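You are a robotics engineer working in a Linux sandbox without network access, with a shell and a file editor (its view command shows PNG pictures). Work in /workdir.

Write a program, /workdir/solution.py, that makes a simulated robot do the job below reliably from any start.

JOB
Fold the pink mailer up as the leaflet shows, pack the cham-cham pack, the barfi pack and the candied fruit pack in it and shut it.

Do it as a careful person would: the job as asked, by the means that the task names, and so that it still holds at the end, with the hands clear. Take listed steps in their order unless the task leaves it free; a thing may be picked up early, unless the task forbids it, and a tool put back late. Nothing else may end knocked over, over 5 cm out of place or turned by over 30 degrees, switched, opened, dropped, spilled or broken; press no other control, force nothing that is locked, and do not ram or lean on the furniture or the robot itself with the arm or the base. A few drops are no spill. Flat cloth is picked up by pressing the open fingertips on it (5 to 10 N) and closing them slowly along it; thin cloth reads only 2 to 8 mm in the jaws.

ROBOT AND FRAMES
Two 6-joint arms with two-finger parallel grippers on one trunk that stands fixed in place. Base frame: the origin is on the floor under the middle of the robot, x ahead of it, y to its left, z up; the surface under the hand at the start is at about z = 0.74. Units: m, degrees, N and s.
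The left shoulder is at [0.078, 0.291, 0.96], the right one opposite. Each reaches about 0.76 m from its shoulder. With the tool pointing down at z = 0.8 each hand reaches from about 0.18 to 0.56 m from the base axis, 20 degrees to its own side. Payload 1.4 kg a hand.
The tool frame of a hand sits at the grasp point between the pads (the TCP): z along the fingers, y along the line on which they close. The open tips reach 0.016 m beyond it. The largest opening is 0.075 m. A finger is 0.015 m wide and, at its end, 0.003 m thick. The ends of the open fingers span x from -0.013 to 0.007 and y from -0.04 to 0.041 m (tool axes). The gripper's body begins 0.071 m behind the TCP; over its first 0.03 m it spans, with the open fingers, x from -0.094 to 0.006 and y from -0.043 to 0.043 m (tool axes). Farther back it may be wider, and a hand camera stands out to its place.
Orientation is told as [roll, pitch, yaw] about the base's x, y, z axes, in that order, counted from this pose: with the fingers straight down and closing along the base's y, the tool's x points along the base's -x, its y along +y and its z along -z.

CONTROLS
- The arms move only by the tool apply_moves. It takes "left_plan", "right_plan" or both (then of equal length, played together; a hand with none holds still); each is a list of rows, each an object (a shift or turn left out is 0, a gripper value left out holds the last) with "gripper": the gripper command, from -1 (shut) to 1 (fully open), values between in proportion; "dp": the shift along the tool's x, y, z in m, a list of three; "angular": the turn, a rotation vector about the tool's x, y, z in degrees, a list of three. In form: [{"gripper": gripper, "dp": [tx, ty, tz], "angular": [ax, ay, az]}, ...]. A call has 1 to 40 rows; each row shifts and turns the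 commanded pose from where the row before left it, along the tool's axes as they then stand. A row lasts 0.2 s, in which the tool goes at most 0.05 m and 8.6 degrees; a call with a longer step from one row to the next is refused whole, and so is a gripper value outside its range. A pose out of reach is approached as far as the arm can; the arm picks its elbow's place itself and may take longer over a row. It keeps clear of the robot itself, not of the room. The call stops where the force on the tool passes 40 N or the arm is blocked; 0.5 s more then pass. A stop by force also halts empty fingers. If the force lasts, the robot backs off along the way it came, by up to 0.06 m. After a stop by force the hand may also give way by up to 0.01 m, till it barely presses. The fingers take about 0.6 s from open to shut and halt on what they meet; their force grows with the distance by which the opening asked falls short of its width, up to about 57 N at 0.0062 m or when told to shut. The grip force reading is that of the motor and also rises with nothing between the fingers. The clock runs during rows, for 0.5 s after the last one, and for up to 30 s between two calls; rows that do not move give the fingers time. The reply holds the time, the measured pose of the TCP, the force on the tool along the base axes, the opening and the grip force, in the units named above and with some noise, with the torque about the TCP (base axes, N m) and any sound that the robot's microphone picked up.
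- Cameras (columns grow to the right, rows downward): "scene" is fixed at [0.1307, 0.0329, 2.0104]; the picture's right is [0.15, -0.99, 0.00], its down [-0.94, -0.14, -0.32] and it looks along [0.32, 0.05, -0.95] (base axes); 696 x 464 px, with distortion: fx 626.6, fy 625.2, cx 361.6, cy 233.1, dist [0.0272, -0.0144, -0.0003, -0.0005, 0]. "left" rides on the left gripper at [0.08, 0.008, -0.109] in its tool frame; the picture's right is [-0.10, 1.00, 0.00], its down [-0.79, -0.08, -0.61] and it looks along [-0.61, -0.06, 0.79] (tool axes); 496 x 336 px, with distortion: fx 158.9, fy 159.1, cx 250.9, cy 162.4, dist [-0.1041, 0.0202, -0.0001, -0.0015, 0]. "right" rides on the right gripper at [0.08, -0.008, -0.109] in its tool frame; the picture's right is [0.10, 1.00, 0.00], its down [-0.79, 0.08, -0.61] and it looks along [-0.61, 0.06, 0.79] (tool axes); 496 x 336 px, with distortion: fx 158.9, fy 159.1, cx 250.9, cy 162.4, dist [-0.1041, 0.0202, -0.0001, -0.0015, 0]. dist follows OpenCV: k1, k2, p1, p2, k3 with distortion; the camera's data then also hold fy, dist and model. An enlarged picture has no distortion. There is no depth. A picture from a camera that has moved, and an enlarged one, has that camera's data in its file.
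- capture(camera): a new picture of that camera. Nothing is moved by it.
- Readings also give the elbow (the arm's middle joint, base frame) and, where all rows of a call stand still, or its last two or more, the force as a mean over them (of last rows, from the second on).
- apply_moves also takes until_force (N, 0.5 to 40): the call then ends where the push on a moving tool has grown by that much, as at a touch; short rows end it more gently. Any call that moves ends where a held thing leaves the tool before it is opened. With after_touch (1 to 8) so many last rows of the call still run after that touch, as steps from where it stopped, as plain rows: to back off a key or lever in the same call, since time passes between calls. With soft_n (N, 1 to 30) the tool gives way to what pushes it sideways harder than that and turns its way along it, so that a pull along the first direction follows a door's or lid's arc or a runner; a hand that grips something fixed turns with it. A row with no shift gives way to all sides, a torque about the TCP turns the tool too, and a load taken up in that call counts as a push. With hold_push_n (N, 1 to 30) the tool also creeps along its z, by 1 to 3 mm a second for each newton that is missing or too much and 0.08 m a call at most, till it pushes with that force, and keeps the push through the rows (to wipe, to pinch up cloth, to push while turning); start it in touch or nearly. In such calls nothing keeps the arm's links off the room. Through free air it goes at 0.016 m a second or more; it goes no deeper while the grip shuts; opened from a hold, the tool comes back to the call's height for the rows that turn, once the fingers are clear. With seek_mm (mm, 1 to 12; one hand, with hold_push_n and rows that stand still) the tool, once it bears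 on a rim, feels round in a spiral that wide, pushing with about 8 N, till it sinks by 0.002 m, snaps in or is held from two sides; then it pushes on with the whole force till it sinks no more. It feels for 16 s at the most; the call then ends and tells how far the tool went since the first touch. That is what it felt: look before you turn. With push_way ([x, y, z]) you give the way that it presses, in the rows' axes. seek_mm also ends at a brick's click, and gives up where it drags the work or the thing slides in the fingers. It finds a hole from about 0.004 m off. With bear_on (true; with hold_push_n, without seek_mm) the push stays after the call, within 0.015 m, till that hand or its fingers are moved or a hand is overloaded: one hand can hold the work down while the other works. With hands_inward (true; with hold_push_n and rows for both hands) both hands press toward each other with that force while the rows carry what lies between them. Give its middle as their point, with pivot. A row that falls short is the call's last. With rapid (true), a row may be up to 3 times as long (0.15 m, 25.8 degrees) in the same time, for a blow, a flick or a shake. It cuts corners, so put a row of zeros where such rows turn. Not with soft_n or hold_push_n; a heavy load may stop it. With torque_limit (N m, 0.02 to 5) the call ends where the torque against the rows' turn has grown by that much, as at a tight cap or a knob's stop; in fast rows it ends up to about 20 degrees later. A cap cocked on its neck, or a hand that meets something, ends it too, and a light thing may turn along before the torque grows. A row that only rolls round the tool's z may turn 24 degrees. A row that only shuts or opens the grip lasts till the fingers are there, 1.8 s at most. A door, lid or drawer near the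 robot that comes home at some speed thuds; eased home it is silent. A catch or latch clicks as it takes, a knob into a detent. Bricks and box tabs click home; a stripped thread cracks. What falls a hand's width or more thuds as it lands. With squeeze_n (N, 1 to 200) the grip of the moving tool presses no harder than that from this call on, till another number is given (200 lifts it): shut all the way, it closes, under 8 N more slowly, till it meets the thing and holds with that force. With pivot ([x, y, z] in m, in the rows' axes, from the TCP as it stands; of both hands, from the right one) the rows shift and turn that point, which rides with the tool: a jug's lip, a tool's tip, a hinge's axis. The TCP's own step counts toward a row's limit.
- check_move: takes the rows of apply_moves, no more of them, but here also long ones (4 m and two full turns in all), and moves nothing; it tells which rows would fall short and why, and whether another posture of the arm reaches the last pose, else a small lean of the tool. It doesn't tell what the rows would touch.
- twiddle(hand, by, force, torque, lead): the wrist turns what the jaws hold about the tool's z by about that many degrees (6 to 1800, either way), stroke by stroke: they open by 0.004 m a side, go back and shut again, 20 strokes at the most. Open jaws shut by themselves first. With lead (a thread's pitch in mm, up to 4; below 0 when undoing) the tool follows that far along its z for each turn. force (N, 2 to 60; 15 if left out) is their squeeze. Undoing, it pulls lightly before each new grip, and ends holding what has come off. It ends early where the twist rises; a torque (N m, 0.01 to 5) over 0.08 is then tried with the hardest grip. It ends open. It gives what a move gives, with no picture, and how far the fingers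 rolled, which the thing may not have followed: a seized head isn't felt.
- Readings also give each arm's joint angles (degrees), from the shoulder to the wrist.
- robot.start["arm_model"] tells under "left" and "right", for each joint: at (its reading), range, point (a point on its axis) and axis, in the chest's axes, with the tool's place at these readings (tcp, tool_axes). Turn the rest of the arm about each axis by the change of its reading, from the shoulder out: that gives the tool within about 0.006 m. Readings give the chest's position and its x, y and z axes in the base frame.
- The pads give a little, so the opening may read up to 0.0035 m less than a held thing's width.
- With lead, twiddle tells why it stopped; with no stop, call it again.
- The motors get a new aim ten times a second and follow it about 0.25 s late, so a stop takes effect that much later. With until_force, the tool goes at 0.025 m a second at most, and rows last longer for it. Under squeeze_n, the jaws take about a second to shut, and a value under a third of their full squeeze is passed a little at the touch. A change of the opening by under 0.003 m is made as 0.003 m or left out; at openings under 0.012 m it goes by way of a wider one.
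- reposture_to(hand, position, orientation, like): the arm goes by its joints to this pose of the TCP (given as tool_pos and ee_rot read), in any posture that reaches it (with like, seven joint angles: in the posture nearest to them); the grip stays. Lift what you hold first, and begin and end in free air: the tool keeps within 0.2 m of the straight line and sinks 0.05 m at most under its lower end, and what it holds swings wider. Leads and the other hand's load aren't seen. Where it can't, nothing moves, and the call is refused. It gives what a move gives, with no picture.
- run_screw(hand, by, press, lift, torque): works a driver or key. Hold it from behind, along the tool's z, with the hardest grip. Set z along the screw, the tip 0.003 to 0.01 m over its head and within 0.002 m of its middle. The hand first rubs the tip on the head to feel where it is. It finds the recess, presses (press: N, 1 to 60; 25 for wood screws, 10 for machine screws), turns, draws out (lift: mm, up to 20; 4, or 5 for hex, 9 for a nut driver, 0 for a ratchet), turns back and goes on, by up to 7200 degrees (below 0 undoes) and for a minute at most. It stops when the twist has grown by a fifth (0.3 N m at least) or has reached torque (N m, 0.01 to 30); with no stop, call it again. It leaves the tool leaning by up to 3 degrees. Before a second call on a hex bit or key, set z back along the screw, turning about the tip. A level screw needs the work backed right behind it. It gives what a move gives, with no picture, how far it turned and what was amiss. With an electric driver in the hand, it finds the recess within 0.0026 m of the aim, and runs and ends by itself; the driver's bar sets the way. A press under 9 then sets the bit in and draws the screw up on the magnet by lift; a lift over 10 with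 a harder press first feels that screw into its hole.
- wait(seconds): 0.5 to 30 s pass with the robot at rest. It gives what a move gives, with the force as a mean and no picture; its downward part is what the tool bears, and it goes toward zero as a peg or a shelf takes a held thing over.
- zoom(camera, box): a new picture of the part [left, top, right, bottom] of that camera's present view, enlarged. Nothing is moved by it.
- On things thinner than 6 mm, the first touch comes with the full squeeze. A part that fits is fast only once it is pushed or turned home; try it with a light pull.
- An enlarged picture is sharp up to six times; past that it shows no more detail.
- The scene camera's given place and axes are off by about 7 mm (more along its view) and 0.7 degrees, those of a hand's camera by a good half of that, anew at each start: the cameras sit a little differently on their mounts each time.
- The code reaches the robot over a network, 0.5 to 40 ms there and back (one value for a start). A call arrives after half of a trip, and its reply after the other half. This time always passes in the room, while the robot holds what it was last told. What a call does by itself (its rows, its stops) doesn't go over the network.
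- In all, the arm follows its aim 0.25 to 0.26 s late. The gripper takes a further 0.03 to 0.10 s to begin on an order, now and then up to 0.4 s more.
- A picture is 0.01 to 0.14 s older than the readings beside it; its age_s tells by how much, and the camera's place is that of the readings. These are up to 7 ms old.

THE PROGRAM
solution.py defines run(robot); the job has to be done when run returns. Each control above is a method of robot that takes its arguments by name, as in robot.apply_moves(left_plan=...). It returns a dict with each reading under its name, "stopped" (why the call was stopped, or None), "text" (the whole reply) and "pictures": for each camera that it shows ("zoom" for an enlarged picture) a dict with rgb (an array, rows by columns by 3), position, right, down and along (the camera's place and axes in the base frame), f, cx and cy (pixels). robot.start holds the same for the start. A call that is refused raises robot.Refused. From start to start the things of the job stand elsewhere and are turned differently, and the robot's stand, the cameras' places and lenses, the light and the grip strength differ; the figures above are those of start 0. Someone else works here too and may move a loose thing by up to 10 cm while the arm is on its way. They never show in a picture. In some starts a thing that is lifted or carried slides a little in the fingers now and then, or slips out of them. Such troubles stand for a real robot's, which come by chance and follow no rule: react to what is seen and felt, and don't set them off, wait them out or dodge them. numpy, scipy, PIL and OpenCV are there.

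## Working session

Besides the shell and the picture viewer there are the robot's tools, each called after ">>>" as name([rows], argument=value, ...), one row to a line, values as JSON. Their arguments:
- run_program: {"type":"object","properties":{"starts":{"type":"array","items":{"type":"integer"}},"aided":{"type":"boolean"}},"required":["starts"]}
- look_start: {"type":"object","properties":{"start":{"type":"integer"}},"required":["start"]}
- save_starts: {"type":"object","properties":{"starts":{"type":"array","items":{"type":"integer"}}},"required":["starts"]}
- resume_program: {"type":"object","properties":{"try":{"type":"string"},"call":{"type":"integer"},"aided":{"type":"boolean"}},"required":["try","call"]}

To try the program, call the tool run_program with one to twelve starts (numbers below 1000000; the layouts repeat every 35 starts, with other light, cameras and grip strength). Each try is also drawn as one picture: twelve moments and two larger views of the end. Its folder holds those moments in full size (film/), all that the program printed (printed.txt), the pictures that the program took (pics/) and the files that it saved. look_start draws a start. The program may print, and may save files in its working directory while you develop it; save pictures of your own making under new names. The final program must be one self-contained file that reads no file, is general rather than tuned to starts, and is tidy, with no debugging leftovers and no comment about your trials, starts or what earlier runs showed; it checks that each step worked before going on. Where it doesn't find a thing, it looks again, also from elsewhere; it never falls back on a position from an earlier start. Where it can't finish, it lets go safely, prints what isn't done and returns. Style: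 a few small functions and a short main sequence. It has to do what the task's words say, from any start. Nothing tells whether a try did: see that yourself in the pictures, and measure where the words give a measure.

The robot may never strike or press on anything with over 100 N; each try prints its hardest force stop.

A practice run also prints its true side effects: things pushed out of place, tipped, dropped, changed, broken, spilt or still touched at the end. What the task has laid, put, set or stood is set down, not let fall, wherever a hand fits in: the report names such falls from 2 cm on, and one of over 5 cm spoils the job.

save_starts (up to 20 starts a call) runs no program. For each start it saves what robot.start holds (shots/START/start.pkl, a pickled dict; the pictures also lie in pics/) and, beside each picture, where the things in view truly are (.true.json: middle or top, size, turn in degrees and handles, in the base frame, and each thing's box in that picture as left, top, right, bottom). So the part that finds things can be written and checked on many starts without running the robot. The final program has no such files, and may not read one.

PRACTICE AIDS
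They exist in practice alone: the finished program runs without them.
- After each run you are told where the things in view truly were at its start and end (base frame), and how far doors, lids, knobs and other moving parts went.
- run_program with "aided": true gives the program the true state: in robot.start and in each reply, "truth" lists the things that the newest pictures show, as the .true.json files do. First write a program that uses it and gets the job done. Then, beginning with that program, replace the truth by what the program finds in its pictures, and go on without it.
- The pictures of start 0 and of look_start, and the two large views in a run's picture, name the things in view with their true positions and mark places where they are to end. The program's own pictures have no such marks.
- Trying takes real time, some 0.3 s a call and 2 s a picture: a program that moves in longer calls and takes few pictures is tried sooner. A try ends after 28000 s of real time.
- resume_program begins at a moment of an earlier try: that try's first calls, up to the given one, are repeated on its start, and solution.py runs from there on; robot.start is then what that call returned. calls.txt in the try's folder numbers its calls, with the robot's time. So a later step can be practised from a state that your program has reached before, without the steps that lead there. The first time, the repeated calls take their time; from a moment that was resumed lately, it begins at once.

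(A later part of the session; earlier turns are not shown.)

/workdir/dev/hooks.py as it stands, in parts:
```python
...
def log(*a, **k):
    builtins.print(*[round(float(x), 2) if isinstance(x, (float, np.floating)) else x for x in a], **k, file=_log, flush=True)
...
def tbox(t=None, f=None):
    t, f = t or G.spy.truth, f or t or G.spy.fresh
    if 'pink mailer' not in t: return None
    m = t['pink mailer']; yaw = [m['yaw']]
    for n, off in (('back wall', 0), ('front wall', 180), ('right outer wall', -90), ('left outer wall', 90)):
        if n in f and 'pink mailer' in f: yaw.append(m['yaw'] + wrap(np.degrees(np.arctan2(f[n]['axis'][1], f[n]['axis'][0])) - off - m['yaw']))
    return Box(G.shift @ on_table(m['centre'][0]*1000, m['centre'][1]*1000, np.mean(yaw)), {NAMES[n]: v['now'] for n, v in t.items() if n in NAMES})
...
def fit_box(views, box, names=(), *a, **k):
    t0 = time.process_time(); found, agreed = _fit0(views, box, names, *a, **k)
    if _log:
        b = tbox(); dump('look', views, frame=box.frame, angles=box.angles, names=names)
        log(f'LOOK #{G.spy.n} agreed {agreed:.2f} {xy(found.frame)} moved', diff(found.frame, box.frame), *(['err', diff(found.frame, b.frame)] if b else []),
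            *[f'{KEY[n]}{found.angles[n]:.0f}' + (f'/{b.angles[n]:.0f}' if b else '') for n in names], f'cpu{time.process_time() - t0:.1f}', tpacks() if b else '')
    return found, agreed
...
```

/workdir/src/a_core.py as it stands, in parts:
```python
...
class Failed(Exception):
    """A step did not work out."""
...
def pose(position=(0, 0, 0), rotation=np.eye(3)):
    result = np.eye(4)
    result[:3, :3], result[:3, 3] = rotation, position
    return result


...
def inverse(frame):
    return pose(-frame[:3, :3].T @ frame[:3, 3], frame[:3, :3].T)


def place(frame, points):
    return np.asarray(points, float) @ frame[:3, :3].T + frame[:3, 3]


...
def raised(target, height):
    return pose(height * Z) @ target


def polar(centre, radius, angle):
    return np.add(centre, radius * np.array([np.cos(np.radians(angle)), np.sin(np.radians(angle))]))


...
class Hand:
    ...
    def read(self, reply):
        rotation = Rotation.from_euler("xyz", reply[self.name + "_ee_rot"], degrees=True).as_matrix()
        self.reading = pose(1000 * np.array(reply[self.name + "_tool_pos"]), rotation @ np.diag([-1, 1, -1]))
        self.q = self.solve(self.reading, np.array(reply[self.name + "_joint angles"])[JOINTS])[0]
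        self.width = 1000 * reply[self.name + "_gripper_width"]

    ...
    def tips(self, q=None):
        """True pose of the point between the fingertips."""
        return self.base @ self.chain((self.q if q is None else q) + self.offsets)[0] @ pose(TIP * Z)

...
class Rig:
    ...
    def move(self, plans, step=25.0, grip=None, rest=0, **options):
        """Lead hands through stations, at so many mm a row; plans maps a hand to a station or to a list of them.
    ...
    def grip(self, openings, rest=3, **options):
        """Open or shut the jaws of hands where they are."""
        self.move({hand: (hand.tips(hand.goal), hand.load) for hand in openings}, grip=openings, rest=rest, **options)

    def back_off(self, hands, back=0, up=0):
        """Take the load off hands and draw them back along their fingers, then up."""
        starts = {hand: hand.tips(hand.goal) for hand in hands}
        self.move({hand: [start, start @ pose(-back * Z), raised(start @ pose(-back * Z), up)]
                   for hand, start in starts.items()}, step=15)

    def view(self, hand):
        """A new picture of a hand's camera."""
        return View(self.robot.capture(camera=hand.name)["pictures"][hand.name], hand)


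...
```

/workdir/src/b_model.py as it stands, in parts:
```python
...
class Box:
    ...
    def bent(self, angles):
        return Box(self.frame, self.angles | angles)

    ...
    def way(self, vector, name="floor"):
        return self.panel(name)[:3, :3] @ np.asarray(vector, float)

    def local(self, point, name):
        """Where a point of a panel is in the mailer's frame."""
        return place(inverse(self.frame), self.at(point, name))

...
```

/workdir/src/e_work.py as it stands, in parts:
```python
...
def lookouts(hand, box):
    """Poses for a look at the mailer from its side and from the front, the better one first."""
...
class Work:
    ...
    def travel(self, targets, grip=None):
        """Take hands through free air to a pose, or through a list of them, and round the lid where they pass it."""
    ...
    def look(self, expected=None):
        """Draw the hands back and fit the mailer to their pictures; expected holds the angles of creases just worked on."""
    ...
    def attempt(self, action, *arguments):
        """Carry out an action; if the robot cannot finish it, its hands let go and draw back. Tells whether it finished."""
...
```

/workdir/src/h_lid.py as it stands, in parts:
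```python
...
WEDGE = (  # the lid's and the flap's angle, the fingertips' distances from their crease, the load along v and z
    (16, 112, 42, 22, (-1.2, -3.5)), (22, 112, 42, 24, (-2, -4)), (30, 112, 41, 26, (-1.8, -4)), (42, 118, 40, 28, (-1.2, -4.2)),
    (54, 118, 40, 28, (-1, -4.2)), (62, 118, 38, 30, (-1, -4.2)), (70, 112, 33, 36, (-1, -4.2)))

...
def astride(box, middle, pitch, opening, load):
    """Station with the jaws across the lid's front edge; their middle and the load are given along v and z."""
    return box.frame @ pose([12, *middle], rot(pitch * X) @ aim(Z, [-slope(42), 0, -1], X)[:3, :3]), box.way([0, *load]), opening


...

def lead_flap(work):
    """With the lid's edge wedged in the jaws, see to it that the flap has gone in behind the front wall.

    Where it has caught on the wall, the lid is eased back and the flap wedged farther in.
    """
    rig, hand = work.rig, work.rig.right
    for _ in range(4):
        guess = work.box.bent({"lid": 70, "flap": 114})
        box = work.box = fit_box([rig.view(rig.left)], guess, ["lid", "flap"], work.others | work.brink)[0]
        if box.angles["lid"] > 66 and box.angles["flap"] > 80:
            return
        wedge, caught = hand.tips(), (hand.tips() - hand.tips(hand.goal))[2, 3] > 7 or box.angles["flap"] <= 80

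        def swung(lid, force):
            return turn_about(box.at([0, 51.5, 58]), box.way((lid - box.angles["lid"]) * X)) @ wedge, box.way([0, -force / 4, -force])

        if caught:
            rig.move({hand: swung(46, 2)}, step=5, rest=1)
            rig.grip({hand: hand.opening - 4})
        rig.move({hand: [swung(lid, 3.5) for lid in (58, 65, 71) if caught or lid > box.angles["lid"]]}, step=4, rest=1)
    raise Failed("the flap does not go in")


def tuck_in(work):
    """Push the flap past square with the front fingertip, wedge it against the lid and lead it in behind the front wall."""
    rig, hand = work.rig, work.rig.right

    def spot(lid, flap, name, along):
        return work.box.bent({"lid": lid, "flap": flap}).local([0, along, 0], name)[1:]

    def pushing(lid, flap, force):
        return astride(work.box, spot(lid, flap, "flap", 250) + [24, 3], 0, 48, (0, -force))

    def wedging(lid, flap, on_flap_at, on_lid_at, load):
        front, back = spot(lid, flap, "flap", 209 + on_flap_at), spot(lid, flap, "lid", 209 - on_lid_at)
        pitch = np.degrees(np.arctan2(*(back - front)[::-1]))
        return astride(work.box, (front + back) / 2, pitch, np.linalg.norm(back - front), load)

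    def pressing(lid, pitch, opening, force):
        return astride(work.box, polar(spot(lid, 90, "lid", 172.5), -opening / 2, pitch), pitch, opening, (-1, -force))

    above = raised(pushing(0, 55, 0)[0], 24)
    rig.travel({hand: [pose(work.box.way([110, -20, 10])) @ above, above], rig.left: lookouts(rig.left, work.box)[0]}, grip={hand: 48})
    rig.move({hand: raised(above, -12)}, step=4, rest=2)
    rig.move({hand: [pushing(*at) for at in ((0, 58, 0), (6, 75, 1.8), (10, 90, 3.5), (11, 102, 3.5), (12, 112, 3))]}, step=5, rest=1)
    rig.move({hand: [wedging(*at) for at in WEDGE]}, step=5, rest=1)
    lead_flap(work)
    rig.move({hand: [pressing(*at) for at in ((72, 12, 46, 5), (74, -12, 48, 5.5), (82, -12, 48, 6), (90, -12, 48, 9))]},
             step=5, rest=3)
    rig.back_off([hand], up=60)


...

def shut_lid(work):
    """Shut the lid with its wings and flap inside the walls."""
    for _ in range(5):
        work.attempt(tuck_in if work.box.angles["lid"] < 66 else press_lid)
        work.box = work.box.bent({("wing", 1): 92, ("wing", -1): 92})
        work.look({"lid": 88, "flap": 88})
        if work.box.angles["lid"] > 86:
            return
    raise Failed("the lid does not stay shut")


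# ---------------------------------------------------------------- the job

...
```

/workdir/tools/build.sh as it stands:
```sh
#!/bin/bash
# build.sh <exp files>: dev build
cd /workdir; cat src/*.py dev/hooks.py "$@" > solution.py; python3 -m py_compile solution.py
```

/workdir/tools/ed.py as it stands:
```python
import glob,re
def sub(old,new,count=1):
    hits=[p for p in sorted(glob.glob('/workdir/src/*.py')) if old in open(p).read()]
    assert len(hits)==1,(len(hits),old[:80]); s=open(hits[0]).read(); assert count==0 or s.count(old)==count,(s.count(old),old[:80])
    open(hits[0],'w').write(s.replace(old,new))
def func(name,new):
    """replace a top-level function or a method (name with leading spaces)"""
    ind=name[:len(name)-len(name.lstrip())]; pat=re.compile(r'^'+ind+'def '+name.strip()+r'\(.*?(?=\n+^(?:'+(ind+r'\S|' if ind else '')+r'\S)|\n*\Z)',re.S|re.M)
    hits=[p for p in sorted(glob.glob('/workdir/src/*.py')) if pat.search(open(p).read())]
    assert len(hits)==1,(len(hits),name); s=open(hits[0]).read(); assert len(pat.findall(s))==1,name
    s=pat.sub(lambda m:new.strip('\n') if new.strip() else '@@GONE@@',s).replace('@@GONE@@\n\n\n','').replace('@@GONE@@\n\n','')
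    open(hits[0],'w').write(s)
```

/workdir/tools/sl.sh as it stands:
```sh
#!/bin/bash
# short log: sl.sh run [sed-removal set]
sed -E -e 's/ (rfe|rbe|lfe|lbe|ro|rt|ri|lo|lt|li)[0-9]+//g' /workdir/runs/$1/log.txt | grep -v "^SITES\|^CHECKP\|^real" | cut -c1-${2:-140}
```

```bash
cd /workdir; cat > /tmp/e.py <<'E'
exec(open('/workdir/tools/ed.py').read())
func('lead_flap','''def section(box, lid, flap, name, along):
    """v and z of a line across the outside of the lid or the flap, with both folded by these angles."""
    return box.bent({"lid": lid, "flap": flap}).local([0, along, 0], name)[1:]


def wedging(box, lid, flap, on_flap_at, on_lid_at, load):
    front, back = section(box, lid, flap, "flap", 209 + on_flap_at), section(box, lid, flap, "lid", 209 - on_lid_at)
    return astride(box, (front + back) / 2, np.degrees(np.arctan2(*(back - front)[::-1])), np.linalg.norm(back - front), load)


def wedged(work, lid):
    """The mailer as the left hand sees it, with the flap where the right hand's front fingertip holds it."""
    rig, guess = work.rig, work.box.bent({"lid": lid, "flap": 114})
    box = fit_box([rig.view(rig.left)], guess, ["lid"], work.others | work.brink)[0]
    _, v, z = place(inverse(box.frame) @ rig.right.tips(), rig.right.width / 2 * Y) - box.local([0, 209, 0], "lid")
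    return box.bent({"flap": np.degrees(np.arctan2(-v, z)) % 360 - box.angles["lid"]})


def lead_flap(work):
    """Swing the lid's wedged edge down until the flap is in behind the front wall, setting the wedge by eye."""
    rig, hand, tighter = work.rig, work.rig.right, 0
    for lid in (42, 70, 70, 70):
        box = work.box = wedged(work, lid)
        if box.angles["lid"] > 66:
            return
        tighter += np.clip((116 - box.angles["flap"]) / 2, -6, 6)
        rig.move({hand: [wedging(box, lid, flap + tighter, *more) for lid, flap, *more in WEDGE[3:]]}, step=5, rest=1)
    rig.grip({hand: 72})
    raise Failed("the flap does not go in")
''')
func('tuck_in','''def tuck_in(work):
    """Push the flap past square with the front fingertip, wedge it against the lid, lead it in and press the lid down."""
    rig, hand = work.rig, work.rig.right

    def pushing(lid, flap, force):
        return astride(work.box, section(work.box, lid, flap, "flap", 250) + [24, 3], 0, 48, (0, -force))

    def pressing(lid, pitch, opening, force):
        return astride(work.box, polar(section(work.box, lid, 90, "lid", 172.5), -opening / 2, pitch), pitch, opening, (-1, -force))

    above = raised(pushing(0, 55, 0)[0], 24)
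    rig.travel({hand: [pose(work.box.way([110, -20, 10])) @ above, above], rig.left: lookouts(rig.left, work.box)[0]}, grip={hand: 48})
    rig.move({hand: raised(above, -12)}, step=4, rest=2)
    rig.move({hand: [pushing(*at) for at in ((0, 58, 0), (6, 75, 1.8), (10, 90, 3.5), (11, 102, 3.5), (12, 112, 3))]}, step=5, rest=1)
    rig.move({hand: [wedging(work.box, *at) for at in WEDGE[:4]]}, step=5, rest=1)
    lead_flap(work)
    rig.move({hand: [pressing(*at) for at in ((72, 12, 46, 5), (74, -12, 48, 5.5), (82, -12, 48, 6), (90, -12, 48, 9))]},
             step=5, rest=3)
    rig.back_off([hand], up=60)
''')
sub('''(42, 118, 40, 28, (-1.2, -4.2)),
    (54, 118, 40, 28, (-1, -4.2)), (62, 118, 38, 30, (-1, -4.2)), (70, 112, 33, 36, (-1, -4.2)))''','''(42, 116, 40, 28, (-1.2, -4.2)),
    (54, 116, 40, 28, (-1, -4.2)), (62, 116, 38, 30, (-1, -4.2)), (70, 111, 33, 36, (-1, -4.2)))''')
func('shut_lid','''def shut_lid(work):
    """Shut the lid with its wings and flap inside the walls."""
    for _ in range(4):
        if 25 < work.box.angles["lid"] < 66:
            break
        work.attempt(tuck_in if work.box.angles["lid"] < 66 else press_lid)
        work.box = work.box.bent({("wing", 1): 92, ("wing", -1): 92})
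        work.look({"lid": 88, "flap": 88})
        if work.box.angles["lid"] > 86:
            return
    raise Failed("the lid does not stay shut")
''')
E
python3 /tmp/e.py; cat >> dev/hooks.py <<'E'
_wedged0 = wedged
def wedged(work, lid):
    b = _wedged0(work, lid); t = tbox()
    log(f"WEDGED L{b.angles['lid']:.0f} T{b.angles['flap']:.0f}", *([f"true L{t.angles['lid']:.0f} T{t.angles['flap']:.0f}"] if t else []))
    return b
E
cat > dev/x.py <<'E'
RESUME, UNTIL = ('081_start22','shut_lid'), None
WEDGE = tuple((l, f + (12 if l > 20 else 0), *r) for l, f, *r in WEDGE)
E
tools/build.sh dev/x.py
```

```text
(no output)
```

>>> resume_program(try="081_start22", call=361, aided=true)

```text
start 22: the program ran to its end; ended at 818 s after 12 calls; force stops 0; side effects: none; picture: runs/090_start22/film.png
truly, at the start (base frame, m): pink mailer middle [0.406, -0.029, 0.741], turned -66.0 degrees; cham-cham pack middle [0.472, -0.317, 0.752], turned -83.0 degrees; pink mailer inside top [0.409, -0.028, 0.743], turned -66.0 degrees; barfi pack middle [0.42, 0.261, 0.75], turned -99.0 degrees; candied fruit pack middle [0.394, -0.246, 0.75], turned 13.0 degrees; pink mailer left front ear middle [0.29, 0.038, 0.741], turned to -0.0 degrees (shut 90.0, open 0.0); pink mailer left wall top middle [0.346, 0.108, 0.741], turned to -0.0 degrees (shut 90.0, open 0.0); pink mailer left outer wall middle [0.359, 0.078, 0.741], turned to -0.0 degrees (shut 90.0, open 0.0); pink mailer left inner wall middle [0.333, 0.137, 0.741], turned to -0.0 degrees (shut 90.0, open 0.0); pink mailer front wall middle [0.332, -0.061, 0.741], turned to 0.0 degrees (shut 90.0, open 0.0); pink mailer left back ear middle [0.435, 0.101, 0.741], turned to 0.0 degrees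 (shut 90.0, open 0.0); pink mailer right front ear middle [0.376, -0.159, 0.741], turned to -0.0 degrees (shut 90.0, open 0.0); pink mailer back wall middle [0.48, 0.003, 0.741], turned to -0.0 degrees (shut 90.0, open 0.0); pink mailer right outer wall middle [0.453, -0.137, 0.741], turned to -0.0 degrees (shut 90.0, open 0.0); pink mailer right wall top middle [0.466, -0.167, 0.741], turned to -0.0 degrees (shut 90.0, open 0.0); pink mailer left lid wing middle [0.513, 0.125, 0.741], turned to 0.0 degrees (shut 90.0, open 0.0)
truly, at the end (base frame, m): pink mailer right wall top middle [0.449, -0.11, 0.799], turned to 91.0 degrees (shut 90.0, open 0.0); pink mailer left wall top middle [0.455, 0.061, 0.799], turned to 92.8 degrees (shut 90.0, open 0.0); pink mailer right outer wall middle [0.449, -0.113, 0.771], turned to 89.5 degrees (shut 90.0, open 0.0); pink mailer right lid wing middle [0.45, -0.1, 0.776], turned to 93.7 degrees (shut 90.0, open 0.0); pink mailer left outer wall middle [0.455, 0.064, 0.771], turned to 89.5 degrees (shut 90.0, open 0.0); pink mailer right inner wall middle [0.449, -0.106, 0.771], turned to 88.3 degrees (shut 90.0, open 0.0); pink mailer left lid wing middle [0.456, 0.052, 0.776], turned to 91.2 degrees (shut 90.0, open 0.0); pink mailer left inner wall middle [0.455, 0.057, 0.771], turned to 86.5 degrees (shut 90.0, open 0.0); brass pillar sleeve middle [0.424, -0.427, 0.789], turned -90.0 degrees; pink mailer lid middle [0.452, -0.025, 0.797], turned to 91.3 degrees (shut 90.0, open 0.0); steel leg sleeve middle [0.372, -0.427, 0.773], turned -90.0 degrees; pink mailer front wall middle [0.4, -0.022, 0.77], turned to 89.1 degrees (shut 90.0, open 0.0); pink mailer tuck flap middle [0.403, -0.023, 0.769], turned to 88.2 degrees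 (shut 90.0, open 0.0); pink mailer back wall middle [0.503, -0.026, 0.771], turned to 91.3 degrees (shut 90.0, open 0.0); brass pillar sleeve middle [0.424, -0.482, 0.789], turned -90.0 degrees; steel leg sleeve middle [0.372, -0.482, 0.773], turned -90.0 degrees
truly, parts that move: pink mailer left front ear turns from 90 (shut) to 0 (open) degrees: -0 at the start, -0 to -0 on the way, -0 at the end; pink mailer left wall top turns from 90 (shut) to 0 (open) degrees: -0 at the start, -0 to 92.9 on the way, 92.8 at the end; pink mailer left outer wall turns from 90 (shut) to 0 (open) degrees: -0 at the start, -0 to 89.5 on the way, 89.5 at the end; pink mailer left inner wall turns from 90 (shut) to 0 (open) degrees: -0 at the start, -0 to 86.5 on the way, 86.5 at the end; pink mailer front wall turns from 90 (shut) to 0 (open) degrees: 0 at the start, 0 to 89.5 on the way, 89.1 at the end; pink mailer left back ear turns from 90 (shut) to 0 (open) degrees: 0 at the start, 0 to 0 on the way, 0 at the end; pink mailer right front ear turns from 90 (shut) to 0 (open) degrees: -0 at the start, -0 to -0 on the way, -0 at the end; pink mailer back wall turns from 90 (shut) to 0 (open) degrees: -0 at the start, -0 to 91.3 on the way, 91.3 at the end
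```

```bash
cd /workdir; tools/sl.sh 090_start22 130
```

```text
TRY tuck_in
#362 t794 tuck_in:1761 r[7 43 212] e[-3 -4 2] r1 w47.6 l[-218 -49 190] e[0 2 0] r0 w0.0 | [463 -11 y-90] F90 B90 L1 T53 rw94 lw91
#363 t796 tuck_in:1762 r[8 44 200] e[-2 -2 2] r0 w47.6 | [463 -11 y-90] F90 B90 L1 T53 rw94 lw91
#364 t800 tuck_in:1763 r[12 14 132] e[2 -9 -6] r2 w47.8 | [463 -11 y-90] F90 B91 L12 T117 rw94 lw91
#365 t804 tuck_in:1764 r[10 -10 98] e[1 -9 -6] r2 w33.1 | [459 -12 y-90] F90 B91 L46 T137 rw94 lw91
LOOK #366 agreed 0.89 [461 -6 y-89] moved [-3.  -5.5  0.1] err [-6.1  2.1  0.7] L48/46 cpu0.2  chamin[12.  8. 15.]y179 barfin[-31.
WEDGED L48 T124 true L46 T137
#367 t808 lead_flap:1745 r[10 -25 67] e[3 -5 -4] r1 w36.0 | [459 -12 y-90] F89 B91 L78 T125 rw94 lw91
LOOK #368 agreed 0.96 [460 -6 y-90] moved [-0.2 -0.5 -0.9] err [-6.3  1.5  0.5] L78/78 cpu0.2  chamin[11.  8. 15.]y179 barfin[-31.
WEDGED L78 T111 true L78 T125
#369 t812 tuck_in:1766 r[9 -27 69] e[3 4 3] r2 w47.6 | [457 -12 y-91] F89 B91 L91 T88 rw94 lw91
#370 t814 tuck_in:1768 r[7 -30 126] e[1 1 0] r0 w47.8 | [457 -12 y-91] F89 B91 L91 T88 rw94 lw91
#371 t818 logged:1913 l[-221 -49 187] e[0 0 -3] r0 w0.0 r[210 -43 192] e[1 1 2] r0 w0.0 | [457 -12 y-91] F89 B91 L91 T88 rw94 lw91
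LOOK #373 agreed 0.96 [459 -14 y-91] moved [ 8. -1. -1.] err [ 1.6  2.5 -0.1] L88/91 T82/88 cpu0.4  chamin[11.  9. 15.]y180 barfin
END 818.2 [457 -12 y-91] F89 B91 L91 T88 rw94 lw91  chamin[11.  9. 15.]y180 barfin[-30.   8.  37.]y179 candin[39.  9. 37.]y-91
```

```bash
cd /workdir; cat > /tmp/e.py <<'E'
exec(open('/workdir/tools/ed.py').read())
sub('''rig.right.width / 2 * Y) - box.local([0, 209, 0], "lid")''','''(rig.right.width / 2 - 7) * Y) - box.local([0, 209, 0], "lid")''')
E
python3 /tmp/e.py; cat > dev/x.py <<'E'
RESUME, UNTIL = ('081_start44','shut_lid'), None
WEDGE = tuple((l, f + (-15 if l > 20 else 0), *r) for l, f, *r in WEDGE)
E
tools/build.sh dev/x.py
```

```text
(no output)
```

>>> resume_program(try="081_start44", call=340, aided=true)

```text
start 44: the program ran to its end; ended at 760 s after 13 calls; force stops 0; side effects: none; picture: runs/091_start44/film.png
truly, at the start (base frame, m): pink mailer middle [0.311, 0.017, 0.741], turned -95.0 degrees; cham-cham pack middle [0.348, -0.258, 0.752], turned -106.0 degrees; pink mailer inside top [0.315, 0.017, 0.743], turned -95.0 degrees; barfi pack middle [0.443, 0.32, 0.75], turned -22.0 degrees; candied fruit pack middle [0.458, -0.296, 0.75], turned 144.0 degrees; pink mailer left outer wall middle [0.32, 0.135, 0.741], turned to -0.0 degrees (shut 90.0, open 0.0); pink mailer right inner wall middle [0.296, -0.163, 0.741], turned to -0.0 degrees (shut 90.0, open 0.0); pink mailer left wall top middle [0.323, 0.167, 0.741], turned to -0.0 degrees (shut 90.0, open 0.0); pink mailer left back ear middle [0.398, 0.118, 0.741], turned to 0.0 degrees (shut 90.0, open 0.0); pink mailer right wall top middle [0.299, -0.132, 0.741], turned to -0.0 degrees (shut 90.0, open 0.0); pink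 mailer left front ear middle [0.241, 0.131, 0.741], turned to -0.0 degrees (shut 90.0, open 0.0); pink mailer left inner wall middle [0.326, 0.198, 0.741], turned to -0.0 degrees (shut 90.0, open 0.0); pink mailer back wall middle [0.391, 0.011, 0.741], turned to -0.0 degrees (shut 90.0, open 0.0); brass pillar sleeve middle [0.324, -0.377, 0.789], turned -90.0 degrees; pink mailer right outer wall middle [0.301, -0.1, 0.741], turned to -0.0 degrees (shut 90.0, open 0.0); pink mailer right back ear middle [0.381, -0.096, 0.741], turned to 0.0 degrees (shut 90.0, open 0.0)
truly, at the end (base frame, m): pink mailer middle [0.465, -0.007, 0.741], turned -88.0 degrees; pink mailer right wall top middle [0.467, -0.092, 0.8], turned to 90.1 degrees (shut 90.0, open 0.0); pink mailer left wall top middle [0.463, 0.078, 0.799], turned to 93.2 degrees (shut 90.0, open 0.0); pink mailer right outer wall middle [0.467, -0.095, 0.771], turned to 89.5 degrees (shut 90.0, open 0.0); pink mailer left outer wall middle [0.463, 0.082, 0.771], turned to 89.5 degrees (shut 90.0, open 0.0); pink mailer right lid wing middle [0.468, -0.083, 0.776], turned to 92.0 degrees (shut 90.0, open 0.0); pink mailer right inner wall middle [0.467, -0.088, 0.771], turned to 89.2 degrees (shut 90.0, open 0.0); pink mailer left lid wing middle [0.464, 0.07, 0.776], turned to 91.7 degrees (shut 90.0, open 0.0); pink mailer left inner wall middle [0.463, 0.075, 0.771], turned to 86.1 degrees (shut 90.0, open 0.0); brass pillar sleeve middle [0.324, -0.377, 0.789], turned -90.0 degrees; pink mailer lid middle [0.465, -0.007, 0.797], turned to 91.4 degrees (shut 90.0, open 0.0); pink mailer front wall middle [0.413, -0.008, 0.77], turned to 89.2 degrees (shut 90.0, open 0.0); steel leg sleeve middle [0.272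, -0.377, 0.773], turned -90.0 degrees; brass pillar sleeve middle [0.324, -0.432, 0.789], turned -90.0 degrees; pink mailer back wall middle [0.516, -0.005, 0.771], turned to 91.3 degrees (shut 90.0, open 0.0); steel leg sleeve middle [0.272, -0.432, 0.773], turned -90.0 degrees
truly, parts that move: pink mailer left outer wall turns from 90 (shut) to 0 (open) degrees: -0 at the start, -0 to 89.5 on the way, 89.5 at the end; pink mailer right inner wall turns from 90 (shut) to 0 (open) degrees: -0 at the start, -0 to 89.2 on the way, 89.2 at the end; pink mailer left wall top turns from 90 (shut) to 0 (open) degrees: -0 at the start, -0 to 93.2 on the way, 93.2 at the end; pink mailer left back ear turns from 90 (shut) to 0 (open) degrees: 0 at the start, 0 to 0 on the way, 0 at the end; pink mailer right wall top turns from 90 (shut) to 0 (open) degrees: -0 at the start, -0 to 90.1 on the way, 90.1 at the end; pink mailer left front ear turns from 90 (shut) to 0 (open) degrees: -0 at the start, -0 to -0 on the way, -0 at the end; pink mailer left inner wall turns from 90 (shut) to 0 (open) degrees: -0 at the start, -0 to 86.1 on the way, 86.1 at the end; pink mailer back wall turns from 90 (shut) to 0 (open) degrees: -0 at the start, -0 to 91.3 on the way, 91.3 at the end
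```

```bash
cd /workdir; tools/sl.sh 091_start44 130
```

```text
TRY tuck_in
#341 t736 tuck_in:1761 r[11 51 210] e[-3 3 -1] r1 w48.3 l[-216 -41 190] e[0 1 0] r0 w0.0 | [460 -9 y-88] F90 B90 L1 T54 rw92 lw92
#342 t738 tuck_in:1762 r[13 46 198] e[0 -1 0] r0 w48.3 | [460 -9 y-88] F90 B90 L1 T54 rw92 lw92
#343 t742 tuck_in:1763 r[16 15 132] e[2 -9 -6] r3 w48.6 | [460 -9 y-88] F90 B91 L11 T114 rw92 lw92
#344 t745 tuck_in:1764 r[14 -15 110] e[1 -8 2] r1 w46.2 | [454 -10 y-88] F90 B91 L38 T110 rw92 lw92
LOOK #345 agreed 0.91 [457 -7 y-88] moved [-4.  -7.8 -0.9] err [-3.   2.5 -0. ] L40/38 cpu0.2  chamin[ 5. 13. 15.]y1 barfin[-28.  
WEDGED L40 T104 true L38 T110
  STOP 346 stopped in row 4 (right hand): the held thing left the tool; the commanded pose is now the | [454 -9 y-88] F90 B91 L55 
#347 t749 lead_flap:1745 r[10 -31 74] e[-1 -5 2] r1 w45.3 | [455 -8 y-88] F90 B91 L70 T103 rw92 lw92
LOOK #348 agreed 0.97 [458 -7 y-88] moved [-0.2  1.5 -0.2] err [-1.2  3.  -0.3] L71/70 cpu0.2  chamin[ 5. 13. 15.]y0 barfin[-28.  
WEDGED L71 T97 true L70 T103
#349 t753 tuck_in:1766 r[10 -32 65] e[0 -1 -1] r1 w48.3 | [454 -9 y-88] F89 B91 L91 T88 rw92 lw92
#350 t756 tuck_in:1768 r[8 -30 126] e[-2 1 0] r0 w48.6 | [454 -9 y-88] F89 B91 L91 T88 rw92 lw92
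#351 t760 logged:1913 l[-220 -36 188] e[-1 1 -2] r0 w0.0 r[211 -49 191] e[1 2 1] r0 w0.0 | [454 -9 y-88] F89 B91 L91 T88 rw92 lw92
LOOK #353 agreed 0.98 [458 -11 y-89] moved [ 3.8  0.  -0.5] err [ 1.5  4.  -0.8] L86/91 T83/88 cpu0.4  chamin[ 5. 13. 15.]y0 barfi
END 759.5 [454 -9 y-88] F89 B91 L91 T88 rw92 lw92  chamin[ 5. 13. 15.]y0 barfin[-28.   9.  37.]y0 candin[37.  7. 37.]y-90
```

```bash
cd /workdir; python3 - <<'E'
exec(open('/workdir/tools/ed.py').read())
sub('if work.box.angles["lid"] > 86:','if work.box.angles["lid"] > 85:')
E
sed -n 1,175p src/g_fold.py; for r in 081_start55 081_start22; do grep -B7 -A3 "STOP.*force" runs/$r/log.txt | cut -c1-190 | head -14; done
```

```text
# ---------------------------------------------------------------- moving the mailer

def itinerary(work, frame):
    """Poses by which the flat blank gets from a pose to its first place: to where it has room to turn, round, and on."""
    turn = wrap(angle_of(work.front_site) - angle_of(frame))
    if abs(turn) <= 25:
        return [frame, work.front_site]
    turned = [rot((angle_of(frame) + share * turn) * Z) for share in np.linspace(0, 1, int(abs(turn) / 56) + 2)]
    return [frame] + [pose(work.turning_centre - r @ BLANK_CENTRE, r) for r in turned] + [work.front_site]


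def finger_spots(hand, frames):
    """Points of the blank on a hand's side, well inside its outline, the farthest from its centre first."""
    inner = clearance(~footprint(flat(frames[0]), 5)) > 22
    outward = hand.side * blend(frames[0], frames[-1], 0.5)[1, :3]
    spots = [BLANK_CENTRE + CARD * Z + radius * outward for radius in range(140, 55, -10)]
    return [spot for spot in spots if inner[cell_of(place(frames[0], spot))]]


def drag(work):
    """Slide the flat blank a stage toward its first place under two fingertips."""
    stages = itinerary(work, work.box.frame)[:3]
    frames = [blend(a, b, share) for a, b in zip(stages, stages[1:]) if max(gap(a, b)) > 4 for share in np.linspace(0, 1, 7)[1:]]
    frames = [stages[0]] + frames
    paths = {}
    for hand in work.rig.hands:
        for spot in finger_spots(hand, frames):
            paths[hand] = paths.get(hand) or leaning_in(hand, [place(frame, spot) for frame in frames])
        if not paths.get(hand):
            raise Failed("the mailer lies out of reach")
    slide(work, paths, force=6)
    work.box = Box(frames[-1], work.box.angles)


def carry(work, goal):
    """Slide the mailer to a place by its upright front wall, turning it where it is nearer to the robot."""
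    rig, hand = work.rig, work.rig.right
    point, halfway = work.box.local([35, -93, CARD / 2], "front"), blend(work.box.frame, goal, 0.5)
    halfway[0, 3] = min(work.box.frame[0, 3], goal[0, 3])
    start, *path = (lean(frame, point, 1, 10, 4, X) for frame in (work.box.frame, halfway, goal))
    rig.travel({hand: [over(start, 110), raised(start, 40)]}, grip={hand: 36})
    take_card(rig, {hand: start})
    rig.move({hand: path}, step=10, rest=1)
    work.box = Box(goal, work.box.angles)
    rig.grip({hand: 30}, rest=2)
    rig.back_off([hand], up=60)


def bring(work, site):
    """Have the mailer stand at a place, give or take a little."""
    for _ in range(20):
        distance, angle = gap(work.box.frame, site)
        if distance < 16 and angle < 7:
            return
        work.perform({}, *((drag,) if work.box.angles["front"] < 60 else (carry, site)))
    raise Failed("the mailer could not be moved into place")


# ---------------------------------------------------------------- walls and ears

def pry(work, hand, edge, outward, camera, back, weight, roll, squeeze, shove):
    """Lift a flat panel by its cut edge: one fingertip stands on the card, the other pad grips the edge, the hand rolls."""
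    rig, box = work.rig, work.box
    outward, camera = box.way(outward), box.way(camera)
    axis = np.cross(outward, Z)
    foot = box.at([*edge, CARD]) - 67 * outward
    fingers = -Z - slope(back) * axis * np.sign(axis @ camera)
    stance = raised(turn_about(foot, -3.5 * axis) @ aim(foot + 37.5 * outward, fingers, camera), 6 * np.sin(np.radians(back)))

    def standing(target, toe, push=0):
        torque = np.cross(foot - target[:3, 3], (toe - weight) * Z)
        return target, np.r_[-(weight + toe) * Z - push * outward, torque / 1000]

    rig.travel({hand: [over(stance), raised(stance, 25)]}, grip={hand: 75})
    rig.move({hand: [stance, standing(stance, 4)]}, step=8)
    stance = pose(-4 * outward) @ stance
    rig.move({hand: standing(stance, 4)}, grip={hand: 0}, rest=4, squeeze_n=squeeze)
    rolled = [pose(-a * a / 300 * outward) @ turn_about(foot, a * axis) @ stance for a in np.linspace(3, roll, 7)]
    rolled = [target for target in rolled if hand.joints_for(target, hand.goal)[1] < 1] or rolled[:1]
    rig.move({hand: [standing(stance, 4, shove)] + [standing(target, -3, shove) for target in rolled]}, step=5)
    rig.move({hand: [rolled[-1], raised(rolled[-1], 4)]}, grip={hand: 75}, squeeze_n=200)
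    rig.move({hand: raised(turn_about(foot, -roll * axis) @ rolled[-1], 70)})


def push_over(work, s, name, edge, stance, holder, weight, push, step):
    """While one hand holds the card down, a fingertip goes under a lifted panel and lays it far over till it is creased."""
    rig, box = work.rig, work.box
    hand, other = hand_on(rig, s)
    outward = np.cross(Z, PANELS[name][2])

    def on_panel(point, angle):
        return by_pad(stance(np.r_[point[:2], max(point[2], 1.75)], angle), box.way(outward), 26)

    def swing(angles, push=0.0, seat=0.0):
        path = []
        for angle in angles:
            bent = box.bent({name: angle})
            force = bent.way(push * Z - seat * np.clip((60 - angle) / 30, 0, 1) * outward, name)
            path.append((on_panel(bent.local([*edge, 0] - 10 * outward, name), angle), force))
        return {hand: path, other: [(holder, -weight * Z - force * [1, 1, 0]) for _, force in path]}

    rim, angle = box.local([*edge, 0], name), box.angles[name]
    outside, under = (on_panel(rim + reach * outward - 12 * Z, angle) for reach in (10, -6))
    rig.travel({hand: [over(outside), raised(outside, 35)], other: [over(holder), raised(holder, 25)]}, grip={hand: 26, other: 0})
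    rig.move({other: [holder, (holder, -weight * Z)]}, step=8)
    rig.move({hand: [outside, (under, box.way(-2.2 * outward))]}, step=8)
    rig.move(swing(np.linspace(angle + 4, 157, 12), push, 2), step=step)
    rig.robot.wait(seconds=8)
    rig.move(swing([140, 120, 100, 81]), step=12)
    rig.back_off(rig.hands, up=85)


def pry_front(work):
    roll, back, shove = (27, 12, 6) if work.box.angles["front"] < 5 else (35, 15, 5)
    pry(work, work.rig.right, (45, -109.3), -Y, X, back, 22, roll, 14, shove)


def push_front(work):
    frame = work.box.frame
    push_over(work, 1, "front", (18, -109.3), lambda point, a: lean(frame, point, 1, 33, np.interp(a, [30, 100], [27, 10]), X),
              lowest(lean(frame, [-30, 16, CARD], -1, 32, -8)), weight=16, push=3.5, step=6)


def fold_front(work):
    """Raise the front wall."""
    work.look()
    pried = 0
    for _ in range(8):
        if work.box.angles["front"] > 68:
            return
        if pried == 0 or gap(work.box.frame, work.front_site)[0] > 40:
            bring(work, work.front_site)
        if work.box.angles["front"] < 13 or pried < 2:
            pried += work.perform({"front": min(work.box.angles["front"] + 9, 20)}, pry_front)
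        else:
            work.perform({"front": 84}, push_front)
    raise Failed("the front wall does not stay up")


def push_back_ear(work, s):
    frame = work.box.frame
    push_over(work, s, ("back ear", s), (s * 133.5, 74), lambda point, a: lean(frame, point, s, np.clip(60 - a / 2, 12, 36), 5),
              lowest(lean(frame, [-s * 35, 80, CARD], -s, 22, 5)), weight=10, push=1.5, step=8)


def turn_front_ear(work, s):
    """Grip an ear of the upright front wall and swing it far in."""
    rig, box, name = work.rig, work.box, ("front ear", s)
    hand, other = hand_on(rig, s)

    def on_ear(angle):
        return box.bent({name: angle, "front": (box.angles["front"] + 92) / 2}).panel(name) @ aim([s * 119, -76, 1.5], Y, -s * X)

    start, holder = box.angles[name], lowest(lean(box.frame, [-s * 130, 10, CARD], -s, 15, 0))
    while start < box.angles[name] + 24 and hand.posture_for(over(on_ear(start), 110)) is None:
        start += 4
    rig.travel({hand: [over(on_ear(start), 110), raised(on_ear(start), 45)], other: [over(holder), raised(holder, 25)]},
               grip={hand: 40 + start - box.angles[name], other: 0})
    rig.move({other: [holder, (holder, -10 * Z)]}, step=8)
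    take_card(rig, {hand: on_ear(start)})
    rig.move({hand: [on_ear(angle) for angle in np.linspace(start, 160, 9)]}, step=8, rest=1)
    rig.robot.wait(seconds=8)
    rig.move({hand: [on_ear(angle) for angle in (140, 120, 97)]}, step=12)
    rig.grip({hand: 25}, rest=2)
    rig.back_off(rig.hands, up=80)


def fold_ear(work, name):
    """Crease an ear so that it stays turned in."""
    kind, s = name
    for _ in range(4):
        if np.greater(gap(work.box.frame, work.ear_site), (22, 8)).any():
            bring(work, work.ear_site)
#46 t77 pry:1337 r[42 -68 76] e[-2 2 3] r0 w75.0 | [395 -7 y-84] F10
#47 t80 logged:1882 l[-170 55 233] e[1 0 3] r0 w0.0 r[168 24 231] e[1 2 1] r0 w0.0 | [395 -7 y-84] F10
LOOK #49 agreed 0.99 [397 -7 y-84] moved [ 1.5 -2.  -0.1] err [0.1 1.7 0.1] F6/10 cpu0.4  cham[ 565. -268.  752.]y-46 barf[308. 272. 750.]y-152 cand[ 432. -322.  750.]y-6
TRY pry_front
#50 t83 pry:1329 r[44 -81 28] e[-1 -3 0] r0 w75.0 | [395 -7 y-84] F10
#51 t87 pry:1330 r[47 -89 -1] e[2 -11 -3] r3 w74.6 | [395 -7 y-84] F10
#52 t88 pry:1332 r[49 -84 -2] e[4 -12 -4] r3 w64.9 | [393 -7 y-84] F10
  STOP 53 stopped in row 17 (right hand): the force on the tool passed its limit at 40 N (the readin | [396 -7 y-84] F20
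#53 t93 pry:1335 r[46 -81 28] e[0 0 0] r0 w54.1 | [396 -7 y-84] F20
FAILED pry_front Failed stopped in row 17 (right hand): the force on the tool passed its limit at 40 N (the readings are from after the stop); the commanded pose is now the measured one
#54 t94 release:954 l[-169 55 233] e[1 1 0] r0 w20.0 | [396 -7 y-84] F20
#75 t137 pry:1337 r[45 -70 75] e[-2 0 2] r1 w74.8 | [421 -2 y-82] F15
#76 t140 logged:1882 l[-166 59 230] e[1 -2 0] r0 w0.0 r[169 16 230] e[0 1 0] r1 w0.0 | [421 -2 y-82] F15
LOOK #78 agreed 0.95 [424 -5 y-81] moved [ 1.2 -1.2  0.1] err [2.6 2.2 0.8] F6/15 cpu0.3  cham[ 485. -304.  752.]y-83 barf[414. 293. 750.]y-159 cand[ 396. -287.  750.]y13
TRY pry_front
#79 t143 pry:1329 r[47 -80 27] e[-2 -3 0] r0 w74.8 | [421 -2 y-82] F15
#80 t147 pry:1330 r[53 -87 0] e[4 -11 -2] r3 w74.5 | [421 -2 y-82] F15
#81 t148 pry:1332 r[54 -82 0] e[5 -11 -3] r3 w63.5 | [419 -2 y-82] F15
  STOP 82 stopped in row 17 (right hand): the force on the tool passed its limit at 40 N (the readin | [421 -2 y-82] F23
#82 t153 pry:1335 r[46 -71 24] e[0 0 0] r0 w53.6 | [421 -2 y-82] F23
FAILED pry_front Failed stopped in row 17 (right hand): the force on the tool passed its limit at 40 N (the readings are from after the stop); the commanded pose is now the measured one
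#83 t154 release:954 l[-166 60 230] e[0 0 0] r0 w20.0 | [421 -2 y-82] F23
```

```bash
cd /workdir; ls runs/081_start55 | head -30 | tr '\n' ' '; sed -n 50,56p runs/081_start55/calls.txt | cut -c1-200; grep -h "pry:1335" runs/081_*/log.txt | cut -c1-100 | head -30; grep -h "STOP" runs/081_*/log.txt | cut -c1-100 | sed -E 's/[0-9]+/N/g' | sort | uniq -c
```

```text
calls.txt ck_fold_ears.pkl ck_fold_flap.pkl ck_fold_front.pkl ck_fold_left_side.pkl ck_fold_right_side.pkl ck_fold_wings.pkl ck_make_room.pkl ck_pack_all.pkl ck_shut_lid.pkl film film.png log.txt look_033.pkl look_040.pkl look_049.pkl look_060.pkl look_069.pkl look_079.pkl look_088.pkl look_098.pkl look_107.pkl look_117.pkl look_129.pkl look_141.pkl look_160.pkl look_166.pkl look_188.pkl look_200.pkl look_218.pkl 50 83.3 s apply_moves
51 86.8 s apply_moves
52 88.4 s apply_moves
53 92.8 s apply_moves
54 94.0 s apply_moves
55 95.5 s apply_moves
56 96.2 s apply_moves
#44 t73 pry:1335 r[46 -74 16] e[1 -7 -1] r2 w58.3 | [383 6 y-70] F30
#53 t91 pry:1335 r[48 -73 19] e[2 -9 -3] r2 w53.6 | [385 8 y-70] F46
#81 t158 pry:1335 r[85 73 11] e[-6 -3 -5] r1 w47.5 | [374 -1 y-89] F84 rfe-5 lfe-5
#100 t210 pry:1335 r[97 73 14] e[4 -3 -2] r1 w54.0 | [374 -1 y-89] F84 rfe-5 rbe33 lfe-5
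#119 t263 pry:1335 l[-97 71 12] e[-2 -5 -5] r2 w41.4 | [373 3 y-89] F84 rfe-5 rbe97 lfe-5 lbe13
#44 t74 pry:1335 r[47 -72 17] e[2 -6 0] r1 w60.1 | [394 -8 y-85] F30
#53 t92 pry:1335 r[47 -74 16] e[1 -3 -2] r1 w54.8 | [398 -8 y-85] F36
#62 t110 pry:1335 r[49 -71 19] e[4 -9 -2] r2 w52.8 | [398 -8 y-85] F51
#71 t129 pry:1335 r[47 -69 19] e[2 -9 -3] r2 w50.2 | [395 -8 y-85] F59
#90 t181 pry:1335 r[96 74 16] e[3 -2 -1] r1 w55.9 | [398 -9 y-85] F84 rfe-1 rbe32 lfe-1
#109 t235 pry:1335 l[-90 71 10] e[4 -4 -6] r1 w28.2 | [397 -5 y-85] F83 rfe-1 rbe96 lfe-1 lbe12
#64 t115 pry:1335 r[47 -69 19] e[1 -5 2] r1 w63.8 | [421 -3 y-82] F31
#73 t134 pry:1335 r[47 -70 18] e[-1 -4 1] r1 w60.9 | [421 -2 y-82] F40
#82 t153 pry:1335 r[46 -71 24] e[0 0 0] r0 w53.6 | [421 -2 y-82] F23
#93 t172 pry:1335 r[44 -64 18] e[-3 -2 -4] r1 w49.3 | [421 -3 y-82] F60
#121 t239 pry:1335 r[96 74 17] e[2 -2 1] r1 w54.2 | [387 -1 y-90] F85 rfe-8 rbe33 lfe-8
#140 t291 pry:1335 l[-97 73 16] e[-3 -1 -1] r1 w54.8 | [387 3 y-90] F85 rfe-8 rbe98 lfe-8 lbe32
#86 t174 pry:1335 r[48 -71 16] e[2 -6 -1] r2 w62.4 | [375 17 y-72] F31
#95 t193 pry:1335 r[48 -71 19] e[2 -10 -3] r2 w54.9 | [374 17 y-72] F47
#123 t258 pry:1335 r[95 73 15] e[3 -4 -2] r1 w57.5 | [374 -2 y-90] F84 rfe-7 rbe35 lfe-7
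#142 t311 pry:1335 l[-96 73 16] e[-1 -3 -1] r1 w58.0 | [374 4 y-90] F84 rfe-7 rbe97 lfe-7 lbe36
#44 t80 pry:1335 r[47 -59 13] e[0 6 -4] r1 w41.6 | [424 -3 y-83] F8
#53 t98 pry:1335 r[47 -72 16] e[-1 -4 -1] r0 w58.6 | [424 -3 y-83] F36
#62 t117 pry:1335 r[48 -70 20] e[0 -8 -2] r2 w53.2 | [422 -3 y-84] F50
#90 t186 pry:1335 r[94 72 11] e[-2 -3 -6] r1 w31.1 | [383 0 y-90] F83 rfe-1 rbe12 lfe-1
#109 t238 pry:1335 l[-95 75 15] e[-3 -1 -1] r1 w56.4 | [383 3 y-90] F83 rfe-1 rbe96 lfe-1 lbe33
#54 t102 pry:1335 r[45 -70 17] e[0 -4 0] r1 w62.5 | [423 -5 y-83] F30
#63 t120 pry:1335 r[47 -71 20] e[1 -7 -1] r2 w54.5 | [424 -4 y-83] F46
#91 t187 pry:1335 r[96 74 16] e[3 -2 -1] r1 w57.4 | [383 -2 y-90] F84 rfe-1 rbe34 lfe-1
#110 t239 pry:1335 l[-96 75 16] e[-3 -2 -1] r1 w56.5 | [382 3 y-90] F84 rfe-1 rbe97 lfe-1 lbe34
      6   STOP N stopped in row N (left hand): the held thing left the tool; the commanded pose is now th
      2   STOP N stopped in row N (left hand): the held thing left the tool; the commanded pose is now the
      2   STOP N stopped in row N (right hand): the force on the tool passed its limit at N N (the readin
      1   STOP N stopped in row N (right hand): the held thing left the tool; the commanded pose is now t
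      3   STOP N stopped in row N (right hand): the held thing left the tool; the commanded pose is now th
```

```bash
cd /workdir; tools/build.sh; ls runs | sed -E 's/_start/ /' | awk '$1>=69{a[$2%35]=a[$2%35]" "$1} END{for(k in a) print k":"a[k]}' | sort -n | tr '\n' ';'
```

```text
0: 069 072;1: 081;2: 072;3: 069;4: 072 076 081 081;5: 072;6: 072;7: 069;8: 072;9: 081 085 086 087 088 091;10: 069;11: 069;12: 069;13: 069 070 071 072;14: 072;15: 069;16: 072;17: 072 075 076 081;18: 072 076 077 078 079 080 081;19: 081;20: 072 076 076 081 081;21: 081;22: 076 081 082 084 089 090;23: 076;24: 076;25: 076;26: 076;27: 069;28: 069;29: 069;30: 076;31: 081 083;32: 069;33: 076;
```

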